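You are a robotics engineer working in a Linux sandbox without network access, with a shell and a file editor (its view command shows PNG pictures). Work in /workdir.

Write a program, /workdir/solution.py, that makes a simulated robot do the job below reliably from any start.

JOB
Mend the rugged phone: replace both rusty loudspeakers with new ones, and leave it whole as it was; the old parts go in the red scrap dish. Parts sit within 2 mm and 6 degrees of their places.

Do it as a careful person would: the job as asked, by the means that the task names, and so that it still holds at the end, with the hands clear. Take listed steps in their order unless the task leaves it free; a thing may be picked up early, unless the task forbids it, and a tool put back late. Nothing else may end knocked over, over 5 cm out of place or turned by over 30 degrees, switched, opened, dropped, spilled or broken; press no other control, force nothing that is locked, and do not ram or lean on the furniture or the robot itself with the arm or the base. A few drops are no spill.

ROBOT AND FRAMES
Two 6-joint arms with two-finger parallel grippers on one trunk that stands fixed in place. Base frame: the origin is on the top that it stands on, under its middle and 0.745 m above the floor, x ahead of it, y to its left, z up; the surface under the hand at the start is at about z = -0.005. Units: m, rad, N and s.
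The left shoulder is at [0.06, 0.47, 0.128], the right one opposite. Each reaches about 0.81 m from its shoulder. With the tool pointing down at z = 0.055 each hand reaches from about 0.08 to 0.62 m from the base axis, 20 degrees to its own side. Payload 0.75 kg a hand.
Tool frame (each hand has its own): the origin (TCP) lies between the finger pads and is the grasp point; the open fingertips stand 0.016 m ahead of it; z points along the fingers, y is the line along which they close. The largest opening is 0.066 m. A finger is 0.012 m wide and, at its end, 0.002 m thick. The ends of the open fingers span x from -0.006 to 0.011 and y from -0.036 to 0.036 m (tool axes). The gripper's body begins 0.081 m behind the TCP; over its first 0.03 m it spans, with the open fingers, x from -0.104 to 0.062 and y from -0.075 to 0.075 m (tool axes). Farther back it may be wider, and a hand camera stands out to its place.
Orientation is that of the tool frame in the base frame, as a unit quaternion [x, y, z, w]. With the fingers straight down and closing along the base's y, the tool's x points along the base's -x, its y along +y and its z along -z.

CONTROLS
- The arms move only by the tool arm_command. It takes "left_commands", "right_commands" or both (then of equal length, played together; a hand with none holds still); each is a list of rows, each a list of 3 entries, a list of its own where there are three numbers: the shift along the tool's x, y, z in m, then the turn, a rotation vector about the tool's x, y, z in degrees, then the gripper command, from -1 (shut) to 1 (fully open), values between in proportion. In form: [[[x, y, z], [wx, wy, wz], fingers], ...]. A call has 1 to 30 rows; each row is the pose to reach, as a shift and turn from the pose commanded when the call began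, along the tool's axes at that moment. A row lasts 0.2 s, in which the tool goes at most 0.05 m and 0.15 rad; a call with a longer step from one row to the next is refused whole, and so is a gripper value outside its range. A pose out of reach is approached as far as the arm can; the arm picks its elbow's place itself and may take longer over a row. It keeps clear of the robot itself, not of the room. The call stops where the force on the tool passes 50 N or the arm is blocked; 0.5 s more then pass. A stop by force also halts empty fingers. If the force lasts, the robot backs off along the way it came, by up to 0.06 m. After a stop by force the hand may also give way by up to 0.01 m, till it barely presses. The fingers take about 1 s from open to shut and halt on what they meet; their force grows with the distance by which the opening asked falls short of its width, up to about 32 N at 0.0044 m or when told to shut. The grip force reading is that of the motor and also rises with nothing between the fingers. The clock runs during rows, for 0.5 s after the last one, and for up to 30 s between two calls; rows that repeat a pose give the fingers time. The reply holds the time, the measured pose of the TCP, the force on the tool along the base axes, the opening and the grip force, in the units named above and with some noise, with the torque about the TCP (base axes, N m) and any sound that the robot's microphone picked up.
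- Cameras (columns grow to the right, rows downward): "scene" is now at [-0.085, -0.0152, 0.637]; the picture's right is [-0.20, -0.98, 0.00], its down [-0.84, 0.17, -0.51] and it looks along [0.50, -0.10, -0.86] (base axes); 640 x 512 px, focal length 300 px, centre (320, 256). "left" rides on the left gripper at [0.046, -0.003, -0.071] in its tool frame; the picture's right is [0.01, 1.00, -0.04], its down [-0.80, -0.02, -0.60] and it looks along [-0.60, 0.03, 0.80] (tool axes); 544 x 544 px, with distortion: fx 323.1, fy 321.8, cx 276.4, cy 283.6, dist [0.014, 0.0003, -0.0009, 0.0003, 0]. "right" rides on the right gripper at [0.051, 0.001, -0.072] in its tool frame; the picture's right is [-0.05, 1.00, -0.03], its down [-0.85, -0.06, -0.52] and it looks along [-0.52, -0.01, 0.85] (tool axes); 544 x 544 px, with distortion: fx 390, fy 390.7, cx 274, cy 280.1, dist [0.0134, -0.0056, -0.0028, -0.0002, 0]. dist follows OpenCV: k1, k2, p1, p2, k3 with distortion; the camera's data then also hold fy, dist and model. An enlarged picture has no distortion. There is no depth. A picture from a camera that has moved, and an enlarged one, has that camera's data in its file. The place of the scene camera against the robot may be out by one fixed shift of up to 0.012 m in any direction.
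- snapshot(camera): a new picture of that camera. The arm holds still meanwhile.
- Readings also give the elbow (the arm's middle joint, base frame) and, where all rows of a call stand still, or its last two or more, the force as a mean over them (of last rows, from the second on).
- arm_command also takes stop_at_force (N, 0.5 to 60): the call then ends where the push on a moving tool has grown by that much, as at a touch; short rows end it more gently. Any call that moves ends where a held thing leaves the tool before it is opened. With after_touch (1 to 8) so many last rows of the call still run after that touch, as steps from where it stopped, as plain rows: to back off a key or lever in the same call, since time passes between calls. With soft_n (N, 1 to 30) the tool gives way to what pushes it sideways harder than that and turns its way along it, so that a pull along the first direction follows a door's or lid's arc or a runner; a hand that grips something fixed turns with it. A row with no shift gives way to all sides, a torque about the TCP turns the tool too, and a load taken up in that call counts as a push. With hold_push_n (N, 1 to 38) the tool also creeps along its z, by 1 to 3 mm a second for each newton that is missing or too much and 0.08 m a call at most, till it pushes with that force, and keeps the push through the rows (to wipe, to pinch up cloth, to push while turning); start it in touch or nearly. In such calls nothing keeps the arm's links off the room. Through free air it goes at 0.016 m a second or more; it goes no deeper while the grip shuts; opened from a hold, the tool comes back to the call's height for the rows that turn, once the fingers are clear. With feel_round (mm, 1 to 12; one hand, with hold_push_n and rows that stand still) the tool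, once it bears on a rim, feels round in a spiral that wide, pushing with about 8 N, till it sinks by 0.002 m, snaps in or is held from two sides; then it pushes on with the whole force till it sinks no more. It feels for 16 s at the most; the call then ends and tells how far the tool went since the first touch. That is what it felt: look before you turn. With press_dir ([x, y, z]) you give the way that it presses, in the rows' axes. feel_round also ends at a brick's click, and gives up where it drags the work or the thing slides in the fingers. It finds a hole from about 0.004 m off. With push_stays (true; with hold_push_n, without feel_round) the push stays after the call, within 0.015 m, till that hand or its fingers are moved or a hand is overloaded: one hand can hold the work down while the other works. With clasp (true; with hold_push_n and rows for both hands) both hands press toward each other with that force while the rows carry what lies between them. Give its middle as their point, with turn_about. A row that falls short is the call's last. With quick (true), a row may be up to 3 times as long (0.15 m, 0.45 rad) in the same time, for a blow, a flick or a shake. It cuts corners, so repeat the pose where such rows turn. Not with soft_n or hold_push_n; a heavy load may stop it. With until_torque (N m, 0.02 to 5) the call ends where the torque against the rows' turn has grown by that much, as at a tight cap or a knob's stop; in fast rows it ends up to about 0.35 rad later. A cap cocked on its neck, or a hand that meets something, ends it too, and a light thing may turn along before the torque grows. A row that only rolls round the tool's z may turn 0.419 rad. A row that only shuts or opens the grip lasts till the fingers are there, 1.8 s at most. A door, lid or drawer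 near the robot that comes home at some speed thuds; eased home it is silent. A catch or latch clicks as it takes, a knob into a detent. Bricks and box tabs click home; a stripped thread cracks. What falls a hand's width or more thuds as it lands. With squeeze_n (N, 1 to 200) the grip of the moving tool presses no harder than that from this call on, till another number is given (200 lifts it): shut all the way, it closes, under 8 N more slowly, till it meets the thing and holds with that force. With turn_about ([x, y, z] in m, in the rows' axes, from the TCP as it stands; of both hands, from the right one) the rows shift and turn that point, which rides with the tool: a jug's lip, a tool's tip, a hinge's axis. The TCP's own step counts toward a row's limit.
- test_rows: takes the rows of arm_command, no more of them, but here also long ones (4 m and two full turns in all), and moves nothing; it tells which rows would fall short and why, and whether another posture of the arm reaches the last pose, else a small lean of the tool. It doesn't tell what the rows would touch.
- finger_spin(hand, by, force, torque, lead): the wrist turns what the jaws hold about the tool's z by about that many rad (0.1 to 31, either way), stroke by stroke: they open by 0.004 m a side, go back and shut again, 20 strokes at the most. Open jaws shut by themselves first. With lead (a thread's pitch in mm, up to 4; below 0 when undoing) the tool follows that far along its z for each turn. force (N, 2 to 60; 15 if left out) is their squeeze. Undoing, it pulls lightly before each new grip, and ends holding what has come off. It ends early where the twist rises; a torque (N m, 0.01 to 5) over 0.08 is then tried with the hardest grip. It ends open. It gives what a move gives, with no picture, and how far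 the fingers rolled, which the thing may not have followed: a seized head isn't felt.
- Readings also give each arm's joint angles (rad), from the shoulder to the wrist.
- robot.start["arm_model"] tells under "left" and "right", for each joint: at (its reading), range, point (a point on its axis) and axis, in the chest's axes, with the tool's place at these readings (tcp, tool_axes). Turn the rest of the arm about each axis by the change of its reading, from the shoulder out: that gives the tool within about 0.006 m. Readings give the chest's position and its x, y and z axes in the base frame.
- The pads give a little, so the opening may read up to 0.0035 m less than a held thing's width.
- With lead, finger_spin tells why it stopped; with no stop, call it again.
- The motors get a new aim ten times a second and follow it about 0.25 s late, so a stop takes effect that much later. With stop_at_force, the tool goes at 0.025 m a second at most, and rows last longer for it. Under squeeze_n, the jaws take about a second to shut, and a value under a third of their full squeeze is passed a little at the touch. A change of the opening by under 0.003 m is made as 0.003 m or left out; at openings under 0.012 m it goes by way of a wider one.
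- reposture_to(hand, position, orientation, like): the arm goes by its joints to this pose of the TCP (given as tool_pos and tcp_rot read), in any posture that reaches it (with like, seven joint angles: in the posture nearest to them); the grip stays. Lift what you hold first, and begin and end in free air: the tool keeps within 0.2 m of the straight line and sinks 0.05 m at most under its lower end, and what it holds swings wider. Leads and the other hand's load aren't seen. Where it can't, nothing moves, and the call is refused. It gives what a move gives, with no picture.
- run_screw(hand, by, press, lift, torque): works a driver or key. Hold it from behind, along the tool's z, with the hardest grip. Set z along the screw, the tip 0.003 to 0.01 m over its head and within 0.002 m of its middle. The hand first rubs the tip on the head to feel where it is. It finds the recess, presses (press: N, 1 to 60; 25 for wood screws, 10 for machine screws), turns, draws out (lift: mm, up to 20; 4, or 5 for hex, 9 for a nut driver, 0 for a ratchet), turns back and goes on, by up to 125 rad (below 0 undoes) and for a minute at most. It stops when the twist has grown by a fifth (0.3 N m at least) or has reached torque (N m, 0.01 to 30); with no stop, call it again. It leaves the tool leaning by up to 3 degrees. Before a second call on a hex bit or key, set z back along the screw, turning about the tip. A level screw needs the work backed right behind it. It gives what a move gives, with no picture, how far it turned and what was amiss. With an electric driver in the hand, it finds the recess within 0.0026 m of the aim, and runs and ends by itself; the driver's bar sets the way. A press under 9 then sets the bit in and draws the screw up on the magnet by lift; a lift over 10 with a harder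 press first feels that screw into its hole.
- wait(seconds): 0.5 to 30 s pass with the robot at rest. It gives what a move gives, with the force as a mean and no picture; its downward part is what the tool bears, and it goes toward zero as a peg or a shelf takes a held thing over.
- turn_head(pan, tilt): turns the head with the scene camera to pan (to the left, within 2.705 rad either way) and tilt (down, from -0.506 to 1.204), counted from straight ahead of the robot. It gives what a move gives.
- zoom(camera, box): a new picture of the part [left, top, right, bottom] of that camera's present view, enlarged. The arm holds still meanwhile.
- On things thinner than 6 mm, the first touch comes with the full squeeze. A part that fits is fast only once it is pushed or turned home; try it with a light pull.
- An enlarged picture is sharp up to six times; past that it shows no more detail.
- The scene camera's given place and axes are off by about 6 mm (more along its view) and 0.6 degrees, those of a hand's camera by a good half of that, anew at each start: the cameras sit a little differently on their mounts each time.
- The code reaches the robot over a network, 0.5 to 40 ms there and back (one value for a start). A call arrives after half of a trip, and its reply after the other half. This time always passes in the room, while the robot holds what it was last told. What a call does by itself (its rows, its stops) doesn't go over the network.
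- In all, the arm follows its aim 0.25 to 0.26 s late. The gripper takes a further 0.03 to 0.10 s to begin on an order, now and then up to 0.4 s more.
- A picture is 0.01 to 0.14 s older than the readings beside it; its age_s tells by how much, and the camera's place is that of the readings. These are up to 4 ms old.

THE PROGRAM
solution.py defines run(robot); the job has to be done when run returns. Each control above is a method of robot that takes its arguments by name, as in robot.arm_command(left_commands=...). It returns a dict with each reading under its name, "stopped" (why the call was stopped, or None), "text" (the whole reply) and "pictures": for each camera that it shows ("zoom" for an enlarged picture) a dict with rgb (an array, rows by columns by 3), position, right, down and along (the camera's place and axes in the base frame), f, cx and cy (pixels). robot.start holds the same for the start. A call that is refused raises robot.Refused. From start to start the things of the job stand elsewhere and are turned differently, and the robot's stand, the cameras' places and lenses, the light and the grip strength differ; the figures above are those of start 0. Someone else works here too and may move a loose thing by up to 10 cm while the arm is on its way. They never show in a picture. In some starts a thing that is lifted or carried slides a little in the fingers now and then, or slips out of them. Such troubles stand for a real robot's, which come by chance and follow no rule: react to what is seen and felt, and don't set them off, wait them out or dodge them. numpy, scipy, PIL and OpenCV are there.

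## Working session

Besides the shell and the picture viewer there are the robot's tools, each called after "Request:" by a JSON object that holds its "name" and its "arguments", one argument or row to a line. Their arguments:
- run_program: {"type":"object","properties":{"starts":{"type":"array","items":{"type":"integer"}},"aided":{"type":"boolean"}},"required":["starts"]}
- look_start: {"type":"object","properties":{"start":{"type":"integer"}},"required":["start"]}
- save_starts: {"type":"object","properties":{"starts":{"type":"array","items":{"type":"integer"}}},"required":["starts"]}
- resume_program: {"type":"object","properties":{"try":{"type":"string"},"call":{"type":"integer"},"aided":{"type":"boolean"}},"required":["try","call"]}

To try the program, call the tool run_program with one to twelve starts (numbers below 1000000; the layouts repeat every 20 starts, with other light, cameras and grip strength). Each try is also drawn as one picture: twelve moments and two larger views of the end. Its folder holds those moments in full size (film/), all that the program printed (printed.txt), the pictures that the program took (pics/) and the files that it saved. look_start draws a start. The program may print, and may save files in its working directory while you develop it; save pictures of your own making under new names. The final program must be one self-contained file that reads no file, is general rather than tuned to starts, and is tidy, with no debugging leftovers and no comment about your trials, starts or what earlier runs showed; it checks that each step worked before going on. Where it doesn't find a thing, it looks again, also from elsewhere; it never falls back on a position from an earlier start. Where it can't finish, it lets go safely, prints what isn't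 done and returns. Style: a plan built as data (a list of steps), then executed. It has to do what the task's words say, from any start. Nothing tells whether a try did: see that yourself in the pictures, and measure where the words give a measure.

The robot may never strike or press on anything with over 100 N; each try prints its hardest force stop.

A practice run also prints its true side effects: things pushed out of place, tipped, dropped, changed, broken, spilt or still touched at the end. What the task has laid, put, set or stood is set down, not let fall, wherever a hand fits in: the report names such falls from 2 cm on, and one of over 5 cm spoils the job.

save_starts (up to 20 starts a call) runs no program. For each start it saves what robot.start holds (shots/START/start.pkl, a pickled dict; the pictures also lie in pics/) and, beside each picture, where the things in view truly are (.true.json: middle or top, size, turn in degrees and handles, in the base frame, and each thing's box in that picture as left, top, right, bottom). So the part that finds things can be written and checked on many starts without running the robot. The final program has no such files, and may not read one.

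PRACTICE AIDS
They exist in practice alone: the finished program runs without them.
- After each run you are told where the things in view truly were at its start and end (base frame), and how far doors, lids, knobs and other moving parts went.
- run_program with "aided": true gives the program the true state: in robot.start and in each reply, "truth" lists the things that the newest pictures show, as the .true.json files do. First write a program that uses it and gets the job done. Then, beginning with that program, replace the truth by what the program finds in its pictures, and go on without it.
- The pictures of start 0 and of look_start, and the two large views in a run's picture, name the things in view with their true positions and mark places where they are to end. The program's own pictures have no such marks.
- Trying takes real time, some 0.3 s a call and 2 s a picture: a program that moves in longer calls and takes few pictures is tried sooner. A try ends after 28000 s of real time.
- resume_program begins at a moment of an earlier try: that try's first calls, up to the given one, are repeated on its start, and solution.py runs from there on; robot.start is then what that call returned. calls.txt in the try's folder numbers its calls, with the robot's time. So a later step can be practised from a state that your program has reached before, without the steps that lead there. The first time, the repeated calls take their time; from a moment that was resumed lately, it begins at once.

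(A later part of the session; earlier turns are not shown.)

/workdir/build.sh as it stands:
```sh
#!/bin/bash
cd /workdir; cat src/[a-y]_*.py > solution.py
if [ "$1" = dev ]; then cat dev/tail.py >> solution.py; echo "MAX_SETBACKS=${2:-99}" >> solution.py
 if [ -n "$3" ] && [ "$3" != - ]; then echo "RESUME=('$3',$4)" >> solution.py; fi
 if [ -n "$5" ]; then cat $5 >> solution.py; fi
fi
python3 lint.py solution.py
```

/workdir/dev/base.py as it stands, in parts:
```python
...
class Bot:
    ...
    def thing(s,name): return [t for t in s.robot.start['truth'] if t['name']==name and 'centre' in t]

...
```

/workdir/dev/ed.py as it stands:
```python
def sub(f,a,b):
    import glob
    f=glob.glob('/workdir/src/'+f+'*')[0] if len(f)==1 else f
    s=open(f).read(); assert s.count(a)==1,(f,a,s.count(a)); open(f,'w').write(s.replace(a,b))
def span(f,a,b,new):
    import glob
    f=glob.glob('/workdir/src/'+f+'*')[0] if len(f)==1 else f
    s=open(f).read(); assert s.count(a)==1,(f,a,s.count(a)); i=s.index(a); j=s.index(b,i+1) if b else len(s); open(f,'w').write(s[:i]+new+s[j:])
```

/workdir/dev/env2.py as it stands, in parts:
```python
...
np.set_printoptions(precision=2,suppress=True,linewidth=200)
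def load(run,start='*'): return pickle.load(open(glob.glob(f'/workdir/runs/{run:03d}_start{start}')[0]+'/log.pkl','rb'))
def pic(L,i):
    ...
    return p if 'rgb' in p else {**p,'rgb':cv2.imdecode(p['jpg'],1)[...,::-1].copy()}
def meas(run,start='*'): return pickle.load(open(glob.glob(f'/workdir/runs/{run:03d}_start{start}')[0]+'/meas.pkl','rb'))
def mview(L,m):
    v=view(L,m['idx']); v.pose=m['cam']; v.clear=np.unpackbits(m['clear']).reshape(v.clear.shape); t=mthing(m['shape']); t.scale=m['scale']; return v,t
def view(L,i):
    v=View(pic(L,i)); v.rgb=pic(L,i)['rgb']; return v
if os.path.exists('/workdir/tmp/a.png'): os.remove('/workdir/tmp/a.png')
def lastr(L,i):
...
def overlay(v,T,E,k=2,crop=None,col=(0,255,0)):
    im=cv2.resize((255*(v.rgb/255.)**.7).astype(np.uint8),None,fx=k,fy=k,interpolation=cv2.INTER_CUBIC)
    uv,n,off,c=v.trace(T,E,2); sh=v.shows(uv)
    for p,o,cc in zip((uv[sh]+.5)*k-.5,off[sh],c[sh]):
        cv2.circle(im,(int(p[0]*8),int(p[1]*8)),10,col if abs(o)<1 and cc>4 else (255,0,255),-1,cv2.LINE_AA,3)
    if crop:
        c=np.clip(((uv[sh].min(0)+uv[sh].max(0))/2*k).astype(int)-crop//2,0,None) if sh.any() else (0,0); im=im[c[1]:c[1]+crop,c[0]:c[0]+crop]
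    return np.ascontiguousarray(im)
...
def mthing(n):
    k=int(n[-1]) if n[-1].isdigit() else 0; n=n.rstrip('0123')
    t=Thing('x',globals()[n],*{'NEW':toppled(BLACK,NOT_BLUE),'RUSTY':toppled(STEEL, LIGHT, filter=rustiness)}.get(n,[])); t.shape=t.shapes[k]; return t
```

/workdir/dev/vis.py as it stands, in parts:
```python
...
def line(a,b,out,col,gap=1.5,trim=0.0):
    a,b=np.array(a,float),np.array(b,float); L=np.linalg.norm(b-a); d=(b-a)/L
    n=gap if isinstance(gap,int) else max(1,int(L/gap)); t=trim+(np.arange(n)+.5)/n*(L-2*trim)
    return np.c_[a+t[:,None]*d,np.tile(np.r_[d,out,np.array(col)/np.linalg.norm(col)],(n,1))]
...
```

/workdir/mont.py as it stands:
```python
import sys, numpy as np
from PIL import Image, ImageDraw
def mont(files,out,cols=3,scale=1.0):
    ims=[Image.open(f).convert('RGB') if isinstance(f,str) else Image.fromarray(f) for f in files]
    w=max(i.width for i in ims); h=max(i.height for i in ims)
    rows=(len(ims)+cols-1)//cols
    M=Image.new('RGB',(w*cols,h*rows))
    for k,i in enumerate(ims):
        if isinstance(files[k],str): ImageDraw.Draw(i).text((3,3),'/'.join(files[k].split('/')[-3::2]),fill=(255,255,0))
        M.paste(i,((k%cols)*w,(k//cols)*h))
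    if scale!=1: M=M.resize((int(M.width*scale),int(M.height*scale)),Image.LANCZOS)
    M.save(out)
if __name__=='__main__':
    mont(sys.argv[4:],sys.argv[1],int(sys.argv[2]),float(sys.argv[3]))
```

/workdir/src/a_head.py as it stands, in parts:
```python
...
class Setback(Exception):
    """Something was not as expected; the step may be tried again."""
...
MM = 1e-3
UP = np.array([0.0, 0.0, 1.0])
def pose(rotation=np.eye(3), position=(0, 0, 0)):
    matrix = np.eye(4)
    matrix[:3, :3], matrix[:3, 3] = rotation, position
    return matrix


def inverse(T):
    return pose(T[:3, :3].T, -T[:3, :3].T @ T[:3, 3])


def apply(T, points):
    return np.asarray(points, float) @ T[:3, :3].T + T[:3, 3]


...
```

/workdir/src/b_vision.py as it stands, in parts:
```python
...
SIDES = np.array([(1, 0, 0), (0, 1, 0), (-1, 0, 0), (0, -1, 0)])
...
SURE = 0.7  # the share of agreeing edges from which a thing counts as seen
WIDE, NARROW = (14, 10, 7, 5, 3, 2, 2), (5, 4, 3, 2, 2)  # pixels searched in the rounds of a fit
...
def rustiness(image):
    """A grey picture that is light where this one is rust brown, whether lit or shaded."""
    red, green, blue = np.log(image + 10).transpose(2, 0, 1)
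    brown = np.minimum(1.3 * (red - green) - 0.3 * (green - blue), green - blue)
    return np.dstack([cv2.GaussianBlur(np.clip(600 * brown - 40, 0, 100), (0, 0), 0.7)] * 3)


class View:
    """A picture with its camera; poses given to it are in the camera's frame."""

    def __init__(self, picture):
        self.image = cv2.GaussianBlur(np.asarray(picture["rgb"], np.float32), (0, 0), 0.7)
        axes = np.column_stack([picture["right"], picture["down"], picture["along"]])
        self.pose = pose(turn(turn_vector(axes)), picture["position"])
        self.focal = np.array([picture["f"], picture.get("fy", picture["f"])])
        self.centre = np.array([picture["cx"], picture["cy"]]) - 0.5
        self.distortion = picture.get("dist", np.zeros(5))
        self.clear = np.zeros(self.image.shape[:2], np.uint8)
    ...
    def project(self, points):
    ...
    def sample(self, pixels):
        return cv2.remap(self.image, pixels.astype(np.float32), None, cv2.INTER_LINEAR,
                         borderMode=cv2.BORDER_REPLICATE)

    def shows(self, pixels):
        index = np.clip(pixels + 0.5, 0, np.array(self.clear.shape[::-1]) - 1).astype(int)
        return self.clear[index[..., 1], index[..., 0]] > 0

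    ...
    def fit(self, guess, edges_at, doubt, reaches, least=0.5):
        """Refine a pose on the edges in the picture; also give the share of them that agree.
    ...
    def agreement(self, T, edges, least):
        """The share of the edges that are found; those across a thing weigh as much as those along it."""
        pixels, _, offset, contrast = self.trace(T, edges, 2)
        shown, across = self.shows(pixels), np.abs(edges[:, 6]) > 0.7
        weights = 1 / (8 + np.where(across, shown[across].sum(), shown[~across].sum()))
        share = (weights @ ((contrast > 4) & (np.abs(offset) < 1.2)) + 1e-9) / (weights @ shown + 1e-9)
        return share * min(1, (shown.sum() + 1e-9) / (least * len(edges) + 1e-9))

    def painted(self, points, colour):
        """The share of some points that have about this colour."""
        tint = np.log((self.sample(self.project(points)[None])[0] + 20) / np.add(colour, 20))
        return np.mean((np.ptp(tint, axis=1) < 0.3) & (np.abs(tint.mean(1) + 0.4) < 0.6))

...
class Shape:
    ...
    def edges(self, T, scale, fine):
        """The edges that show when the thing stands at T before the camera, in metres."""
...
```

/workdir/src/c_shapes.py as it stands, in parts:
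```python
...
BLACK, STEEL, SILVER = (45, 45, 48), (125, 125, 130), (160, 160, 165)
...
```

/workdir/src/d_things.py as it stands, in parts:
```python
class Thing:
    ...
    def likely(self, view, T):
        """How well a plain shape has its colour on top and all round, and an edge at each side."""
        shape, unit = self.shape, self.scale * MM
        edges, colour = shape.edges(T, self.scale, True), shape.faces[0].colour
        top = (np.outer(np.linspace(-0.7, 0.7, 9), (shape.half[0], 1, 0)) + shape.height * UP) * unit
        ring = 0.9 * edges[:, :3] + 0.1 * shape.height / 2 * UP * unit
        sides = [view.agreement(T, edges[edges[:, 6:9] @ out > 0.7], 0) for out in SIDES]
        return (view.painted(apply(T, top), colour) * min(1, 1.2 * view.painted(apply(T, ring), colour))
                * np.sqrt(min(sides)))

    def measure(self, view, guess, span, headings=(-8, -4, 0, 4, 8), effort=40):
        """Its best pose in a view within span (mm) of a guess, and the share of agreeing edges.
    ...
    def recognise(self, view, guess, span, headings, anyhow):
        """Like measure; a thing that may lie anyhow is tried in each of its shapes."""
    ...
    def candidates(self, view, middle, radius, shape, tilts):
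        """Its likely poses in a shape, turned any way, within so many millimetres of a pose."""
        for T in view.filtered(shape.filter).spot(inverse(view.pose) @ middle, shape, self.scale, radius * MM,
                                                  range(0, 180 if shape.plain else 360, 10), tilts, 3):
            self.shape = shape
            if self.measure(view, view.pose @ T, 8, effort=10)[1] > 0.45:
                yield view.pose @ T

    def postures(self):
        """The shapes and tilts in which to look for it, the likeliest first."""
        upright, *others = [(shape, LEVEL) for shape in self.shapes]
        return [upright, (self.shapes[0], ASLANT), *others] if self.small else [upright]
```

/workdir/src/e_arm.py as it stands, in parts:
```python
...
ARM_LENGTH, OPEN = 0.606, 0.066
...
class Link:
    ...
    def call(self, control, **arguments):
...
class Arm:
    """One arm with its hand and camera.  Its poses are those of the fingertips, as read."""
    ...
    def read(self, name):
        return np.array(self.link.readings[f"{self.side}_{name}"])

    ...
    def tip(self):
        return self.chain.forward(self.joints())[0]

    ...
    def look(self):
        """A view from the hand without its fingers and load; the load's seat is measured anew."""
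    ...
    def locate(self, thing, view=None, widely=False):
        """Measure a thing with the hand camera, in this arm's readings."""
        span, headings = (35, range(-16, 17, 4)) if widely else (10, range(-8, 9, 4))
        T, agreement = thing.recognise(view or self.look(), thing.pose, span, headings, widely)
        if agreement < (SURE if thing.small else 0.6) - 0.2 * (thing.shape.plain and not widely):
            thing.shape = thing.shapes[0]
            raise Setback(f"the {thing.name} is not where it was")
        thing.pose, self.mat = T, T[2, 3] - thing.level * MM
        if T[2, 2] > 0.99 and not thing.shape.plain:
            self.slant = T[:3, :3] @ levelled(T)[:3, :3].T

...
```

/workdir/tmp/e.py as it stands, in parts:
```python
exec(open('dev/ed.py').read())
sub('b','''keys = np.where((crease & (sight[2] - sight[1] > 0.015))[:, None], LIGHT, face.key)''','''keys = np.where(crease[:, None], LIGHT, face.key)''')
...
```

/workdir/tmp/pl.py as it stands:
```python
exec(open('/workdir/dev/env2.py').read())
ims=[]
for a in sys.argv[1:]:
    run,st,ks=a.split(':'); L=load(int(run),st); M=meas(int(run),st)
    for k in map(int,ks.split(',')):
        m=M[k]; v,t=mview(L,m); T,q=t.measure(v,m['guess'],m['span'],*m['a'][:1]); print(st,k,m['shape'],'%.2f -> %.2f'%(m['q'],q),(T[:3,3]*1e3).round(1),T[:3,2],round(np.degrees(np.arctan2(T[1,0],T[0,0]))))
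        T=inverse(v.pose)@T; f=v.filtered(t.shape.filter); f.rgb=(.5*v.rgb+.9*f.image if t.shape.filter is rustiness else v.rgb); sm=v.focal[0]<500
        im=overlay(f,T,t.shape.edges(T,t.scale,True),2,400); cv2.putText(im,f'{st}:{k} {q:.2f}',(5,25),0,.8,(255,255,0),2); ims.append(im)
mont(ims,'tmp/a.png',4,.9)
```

```bash
cd /workdir && cat > tmp/q.py <<'E'
exec(open('/workdir/dev/env2.py').read())
L=load(41,37); M=meas(41,37)
for k,r in ((318,315),(360,360),(416,416),(422,422),(460,460),(419,419),(418,418)):
    m=M[k]; v,t=mview(L,m)
    T,q=v.fit(inverse(v.pose)@M[r]['T'],lambda T,f:t.shape.edges(T,t.scale,f),(10,10,15,.3,.3,10),WIDE,.7); E=t.shape.edges(T,t.scale,True); u=t.scale*MM; sh=t.shape
    top = (np.outer(np.linspace(-0.7, 0.7, 9), (sh.half[0], 1, 0)) + sh.height * UP) * u; ring = 0.9 * E[:, :3] + 0.1 * sh.height / 2 * UP * u
    print(k,round(q,2),np.array([v.agreement(T,E[E[:,6:9]@o>.7],0) for o in SIDES]),'%.2f %.2f'%(v.painted(apply(T,top),BLACK),v.painted(apply(T,ring),BLACK)),v.sample(v.project(apply(T,top))[None])[0].mean(1).round(),np.percentile(v.sample(v.project(apply(T,ring))[None])[0][:,2],[10,50,75,90]))
E
python3 tmp/q.py
```

```text
318 0.76 [0.46 0.8  0.85 1.  ] 1.00 0.72 [30. 32. 31. 30. 28. 28. 26. 31. 53.] [26.15 32.57 65.64 73.73]
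360 0.93 [0.77 1.   1.   1.  ] 1.00 1.00 [23. 25. 26. 26. 28. 32. 33. 37. 39.] [24.98 29.81 50.75 52.32]
416 0.93 [0.77 1.   1.   1.  ] 1.00 0.75 [22. 23. 24. 25. 25. 23. 23. 24. 28.] [11.65 18.03 25.46 31.61]
422 0.93 [0.77 1.   1.   1.  ] 1.00 0.47 [55. 58. 56. 54. 50. 41. 39. 36. 33.] [30.81 47.25 54.56 70.32]
460 0.75 [1.   1.   0.85 0.  ] 1.00 0.97 [31. 33. 34. 32. 31. 29. 27. 27. 27.] [21.97 26.86 32.7  53.95]
419 1.0 [1. 1. 1. 1.] 1.00 0.78 [48. 41. 37. 33. 34. 32. 32. 31. 33.] [17.86 25.33 31.87 43.56]
418 0.96 [0.92 1.   1.   0.9 ] 1.00 0.83 [22. 22. 21. 24. 26. 50. 38. 31. 34.] [17.56 25.75 33.68 42.25]
```

```bash
cd /workdir && python3 - <<'E'
exec(open('dev/ed.py').read())
sub('d','''min(1, 1.2 * view.painted(apply(T, ring), colour))
                * np.sqrt(min(sides)))''','''min(1, 1.6 * view.painted(apply(T, ring), colour))
                * min(1, 2 * min(sides)))''')
E
cat > tmp/falsep.py <<'E'
exec(open('/workdir/dev/env2.py').read())
ims=[]
for d in sorted(glob.glob('runs/045_start*')):
    run,st=int(d[5:8]),d.split('start')[1]; L=load(run,st); best=[]
    zs=[i for i,l in enumerate(L) if l[0]=='zoom']; zs=zs[3:9:2]+zs[-8:-4:2] if st!='115' else [z for z in zs if z>136][:9]
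    for i in zs:
        v=view(L,i); ray=v.pose[:3,:3]@np.r_[(np.array(v.clear.shape[::-1])/2-v.centre)/v.focal,1]; mid=pose(position=v.pose[:3,3]-ray*v.pose[2,3]/ray[2])
        for n in 'NEW','RUSTY':
            t=mthing(n)
            for g in (g for p in t.postures()[2:] for g in t.candidates(v,mid,110,*p)):
                T,q=t.measure(v,g,35); best.append((round(float(q),2),n[0],t.shapes.index(t.shape),round(T[2,3]*1e3)))
                if q>.6: T=inverse(v.pose)@T; im=overlay(v,T,t.shape.edges(T,t.scale,True),1,300); cv2.putText(im,f'{st} {best[-1]}',(5,25),0,.6,(255,255,0),2); ims.append((n,im))
    print(run,st,sorted(best)[::-1][:5],flush=True)
mont([i for n,i in sorted(ims,key=lambda x:x[0])][:24],'tmp/a.png',6,.8)
E
python3 tmp/falsep.py
```

```text
45 108 [(0.82, 'N', 2, -47), (0.8, 'N', 2, -48), (0.77, 'N', 1, 32), (0.74, 'N', 1, -17), (0.66, 'N', 2, -18)]
45 109 [(0.78, 'N', 1, 11), (0.74, 'N', 1, 10), (0.57, 'N', 1, 39), (0.51, 'N', 2, -19)]
45 110 [(0.74, 'N', 1, -7), (0.67, 'R', 2, -39), (0.63, 'R', 1, -37), (0.62, 'R', 1, 58), (0.61, 'R', 1, -41)]
45 111 [(0.82, 'N', 1, 11), (0.61, 'N', 2, 20), (0.53, 'N', 2, -6), (0.52, 'N', 2, -8), (0.45, 'N', 2, -6)]
45 112 [(0.76, 'N', 1, 31), (0.76, 'N', 1, 30), (0.75, 'N', 2, -4), (0.71, 'N', 2, -6), (0.61, 'N', 2, 49)]
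45 113 [(0.87, 'N', 2, -17), (0.87, 'N', 1, -49), (0.85, 'N', 1, 0), (0.85, 'N', 1, -1), (0.82, 'N', 2, -36)]
45 114 [(0.82, 'N', 1, -48), (0.74, 'N', 1, -6), (0.71, 'N', 1, -8), (0.71, 'N', 1, -9), (0.54, 'N', 2, -2)]
45 115 [(1.0, 'R', 1, -1), (1.0, 'R', 1, -1), (1.0, 'R', 1, -3), (1.0, 'R', 1, -3), (1.0, 'R', 1, -4)]
45 116 [(0.83, 'N', 1, -69), (0.78, 'N', 1, -18), (0.73, 'N', 1, -25), (0.67, 'N', 1, -9), (0.57, 'N', 1, -42)]
45 117 [(0.87, 'N', 2, -54), (0.81, 'N', 1, -8), (0.78, 'N', 1, 17), (0.61, 'N', 2, -37), (0.61, 'N', 2, -37)]
45 118 [(0.76, 'R', 2, -52), (0.76, 'N', 1, 19), (0.63, 'R', 2, 37), (0.6, 'R', 2, 38), (0.58, 'N', 2, 52)]
45 119 [(0.75, 'N', 1, 16)]
```

View /workdir/tmp/a.png

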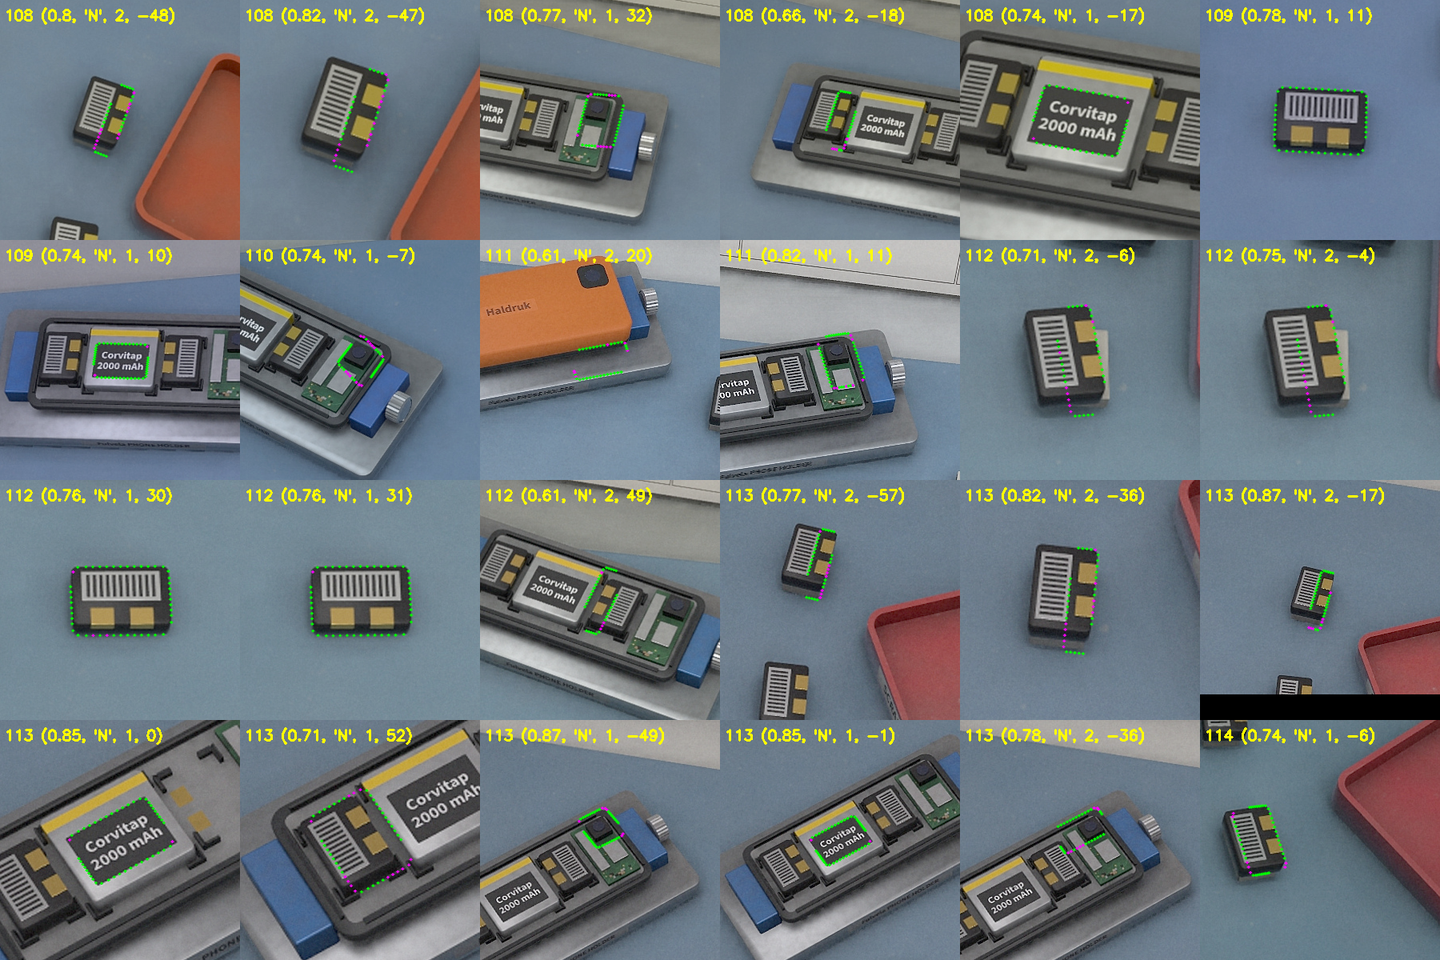

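```bash
cd /workdir && python3 - <<'E'
exec(open('dev/ed.py').read())
sub('d','''min(1, 1.6 * view.painted(apply(T, ring), colour))
                * min(1, 2 * min(sides)))''','''min(1, 1.2 * view.painted(apply(T, ring), colour))
                * np.sqrt(min(sides)))''')
sub('e','''        T, agreement = thing.recognise(view or self.look(), thing.pose, span, headings, widely)
        if agreement < (SURE if thing.small else 0.6) - 0.2 * (thing.shape.plain and not widely):''',
'''        needed = 0.4 if thing.shape.plain else SURE if thing.small else 0.6
        T, agreement = thing.recognise(view or self.look(), thing.pose, span, headings, widely)
        if agreement < needed or (agreement < SURE and thing.small and not thing.shape.plain):''')
E
cat > tmp/col.py <<'E'
exec(open('/workdir/dev/env2.py').read())
im=np.full((700,800,3),255,np.uint8)
def put(c,col):
    l=np.log(c+10); a,b=l[0]-l[1],l[1]-l[2]; cv2.circle(im,(int(100+a*500),int(600-b*450)),2,col,-1); return a,b
for k in np.arange(0,1.4,.2): cv2.line(im,(int(100+k*500),0),(int(100+k*500),700),(220,220,220)); cv2.line(im,(0,int(600-k*450)),(800,int(600-k*450)),(220,220,220))
for d in sorted(glob.glob('runs/04[25]_start*')+glob.glob('runs/03[4-7]_start*')):
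    L=pickle.load(open(d+'/log.pkl','rb')); M=pickle.load(open(d+'/meas.pkl','rb'))
    for n,pts,col,st in (('RUSTY',[(6,0,8),(3,13,8),(3,-13,8)],(140,80,20),7),('DISH',[(0,0,3),(30,30,3),(-30,-30,3)],(255,0,0),3),('NEW',[(7,6,8)],(200,200,0),12),('COVER',[(20,10,12)],(255,0,255),8),('PHONE',[(0,60,0),(0,-35,11.5)],(0,0,255),12)):
        for m in [m for m in M if m['shape']==n and m['q']>.9][::st]:
            v,t=mview(L,m); px=v.project(apply(inverse(v.pose)@m['T'],np.array(pts)*MM*t.scale))
            for c,s in zip(v.sample(px[None])[0],v.shows(px)):
                if s: put(c,col)
cv2.imwrite('tmp/a.png',im[...,::-1])
E
python3 tmp/col.py
```

```text
(no output)
```

View /workdir/tmp/a.png

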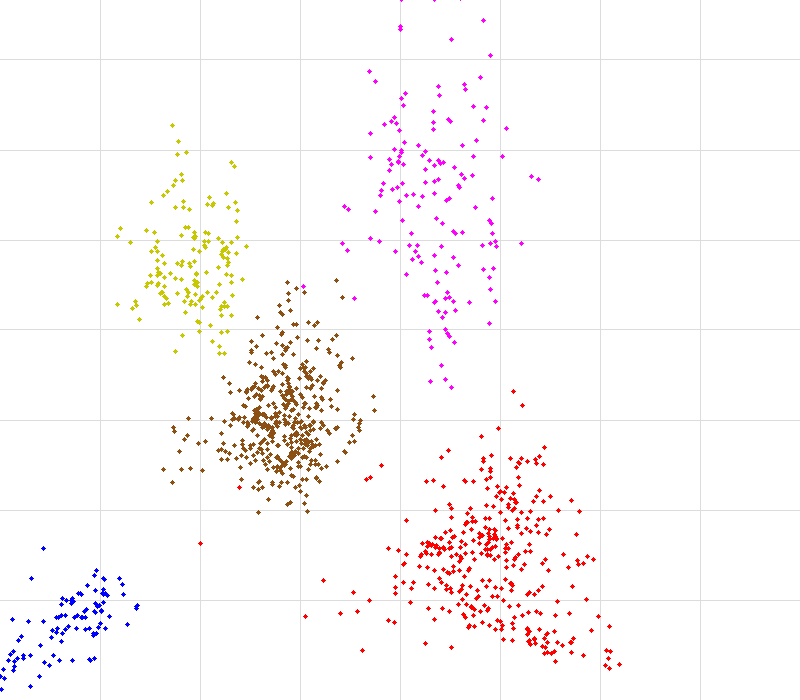

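```bash
cd /workdir && python3 - <<'E'
exec(open('dev/ed.py').read())
span('b','    red, green, blue = np.log','\n\nclass View','''    red, yellow = -np.diff(np.log(image + 10)).transpose(2, 0, 1)
    brown = np.min([1.3 * red - 0.3 * yellow, yellow, 0.77 - red], axis=0)
    return np.dstack([cv2.GaussianBlur(np.clip(600 * brown - 40, 0, 100), (0, 0), 0.7)] * 3)
''')
sub('e','''        needed = 0.4 if thing.shape.plain else SURE if thing.small else 0.6
        T, agreement = thing.recognise(view or self.look(), thing.pose, span, headings, widely)
        if agreement < needed or (agreement < SURE and thing.small and not thing.shape.plain):''',
'''        toppled_before = thing.shape.plain
        T, agreement = thing.recognise(view or self.look(), thing.pose, span, headings, widely)
        if agreement < (0.4 if toppled_before and thing.shape.plain else SURE if thing.small else 0.6):''')
E
python3 tmp/pl.py 45:115:99,177,189,191,333; cat > tmp/drop.py <<'E'
# forced drops in mid-carry
_rng=np.random.default_rng(); _drop={'left':3,'at':None}
_g=Arm.grasp
def _gr(self,thing,*a):
    _g(self,thing,*a)
    _drop['at']=None
    if _drop['left'] and _rng.random()<(.5 if thing.small else .25): _drop['at']=_rng.uniform(.02,.2); _drop['go']=0
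Arm.grasp=_gr
_cm=Arm.command
def _command(self,rows):
    if self.load and self.opening==0 and _drop['at'] and len(rows)>3:
        P=np.array([np.zeros(6)]+list(rows))[:,:3]*MM; c=_drop['go']+np.cumsum(np.linalg.norm(np.diff(P,axis=0),axis=1)); _drop['go']=c[-1]
        k=int(np.searchsorted(c,_drop['at']))
        if k<len(rows):
            _drop['at']=None; _drop['left']-=1; rows=(list(rows)+[rows[-1]]*3)[:k+4]; w=float(self.read('width')); name=self.load.name
            self.link.call("arm_command", **{f"{self.side}_commands": [[list(r[:3]*MM),list(r[3:]),-1 if j<k else min(1,2*(w+.008)/OPEN-1)] for j,r in enumerate(rows)]})
            _cm(self,[np.zeros(6)]); self.aim=self.tip()
            raise Setback(f"DROP {name} left the tool {(self.tip()[:3,3]*1e3).round()}")
    _cm(self,rows)
Arm.command=_command
E
./build.sh dev 12 - 0 tmp/drop.py
```

```text
115 99 RUSTY1 0.20 -> 0.86 [213.1 130.   16.1] [-0.11 -0.16  0.98] 123
115 177 RUSTY1 0.83 -> 1.00 [226.1 129.   14. ] [-0.1  -0.04  0.99] 116
115 189 RUSTY1 0.71 -> 0.84 [214.1 120.8  26.7] [-0.    0.06  1.  ] 122
115 191 RUSTY1 0.09 -> 0.92 [215.4 120.   27.2] [-0.03  0.03  1.  ] 120
115 333 RUSTY1 0.00 -> 0.73 [210.1 119.4  29.5] [ 0.18 -0.2   0.96] 118
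```

```bash
cd /workdir && ls && wc -l src/* solution.py && cat build.sh && cat tmp/drop.py
```

```text
build.sh
dev
lint.py
lm.py
mont.py
mv.py
ov.py
pics
plot.py
runs
rv.py
shots
solution.py
src
start0
tmp
tr
    78 src/a_head.py
   246 src/b_vision.py
    49 src/c_shapes.py
   114 src/d_things.py
   405 src/e_arm.py
    63 src/f_scene.py
   511 src/g_job.py
  1579 solution.py
  3045 total
#!/bin/bash
cd /workdir; cat src/[a-y]_*.py > solution.py
if [ "$1" = dev ]; then cat dev/tail.py >> solution.py; echo "MAX_SETBACKS=${2:-99}" >> solution.py
 if [ -n "$3" ] && [ "$3" != - ]; then echo "RESUME=('$3',$4)" >> solution.py; fi
 if [ -n "$5" ]; then cat $5 >> solution.py; fi
fi
python3 lint.py solution.py
# forced drops in mid-carry
_rng=np.random.default_rng(); _drop={'left':3,'at':None}
_g=Arm.grasp
def _gr(self,thing,*a):
    _g(self,thing,*a)
    _drop['at']=None
    if _drop['left'] and _rng.random()<(.5 if thing.small else .25): _drop['at']=_rng.uniform(.02,.2); _drop['go']=0
Arm.grasp=_gr
_cm=Arm.command
def _command(self,rows):
    if self.load and self.opening==0 and _drop['at'] and len(rows)>3:
        P=np.array([np.zeros(6)]+list(rows))[:,:3]*MM; c=_drop['go']+np.cumsum(np.linalg.norm(np.diff(P,axis=0),axis=1)); _drop['go']=c[-1]
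        k=int(np.searchsorted(c,_drop['at']))
        if k<len(rows):
            _drop['at']=None; _drop['left']-=1; rows=(list(rows)+[rows[-1]]*3)[:k+4]; w=float(self.read('width')); name=self.load.name
            self.link.call("arm_command", **{f"{self.side}_commands": [[list(r[:3]*MM),list(r[3:]),-1 if j<k else min(1,2*(w+.008)/OPEN-1)] for j,r in enumerate(rows)]})
            _cm(self,[np.zeros(6)]); self.aim=self.tip()
            raise Setback(f"DROP {name} left the tool {(self.tip()[:3,3]*1e3).round()}")
    _cm(self,rows)
Arm.command=_command
```

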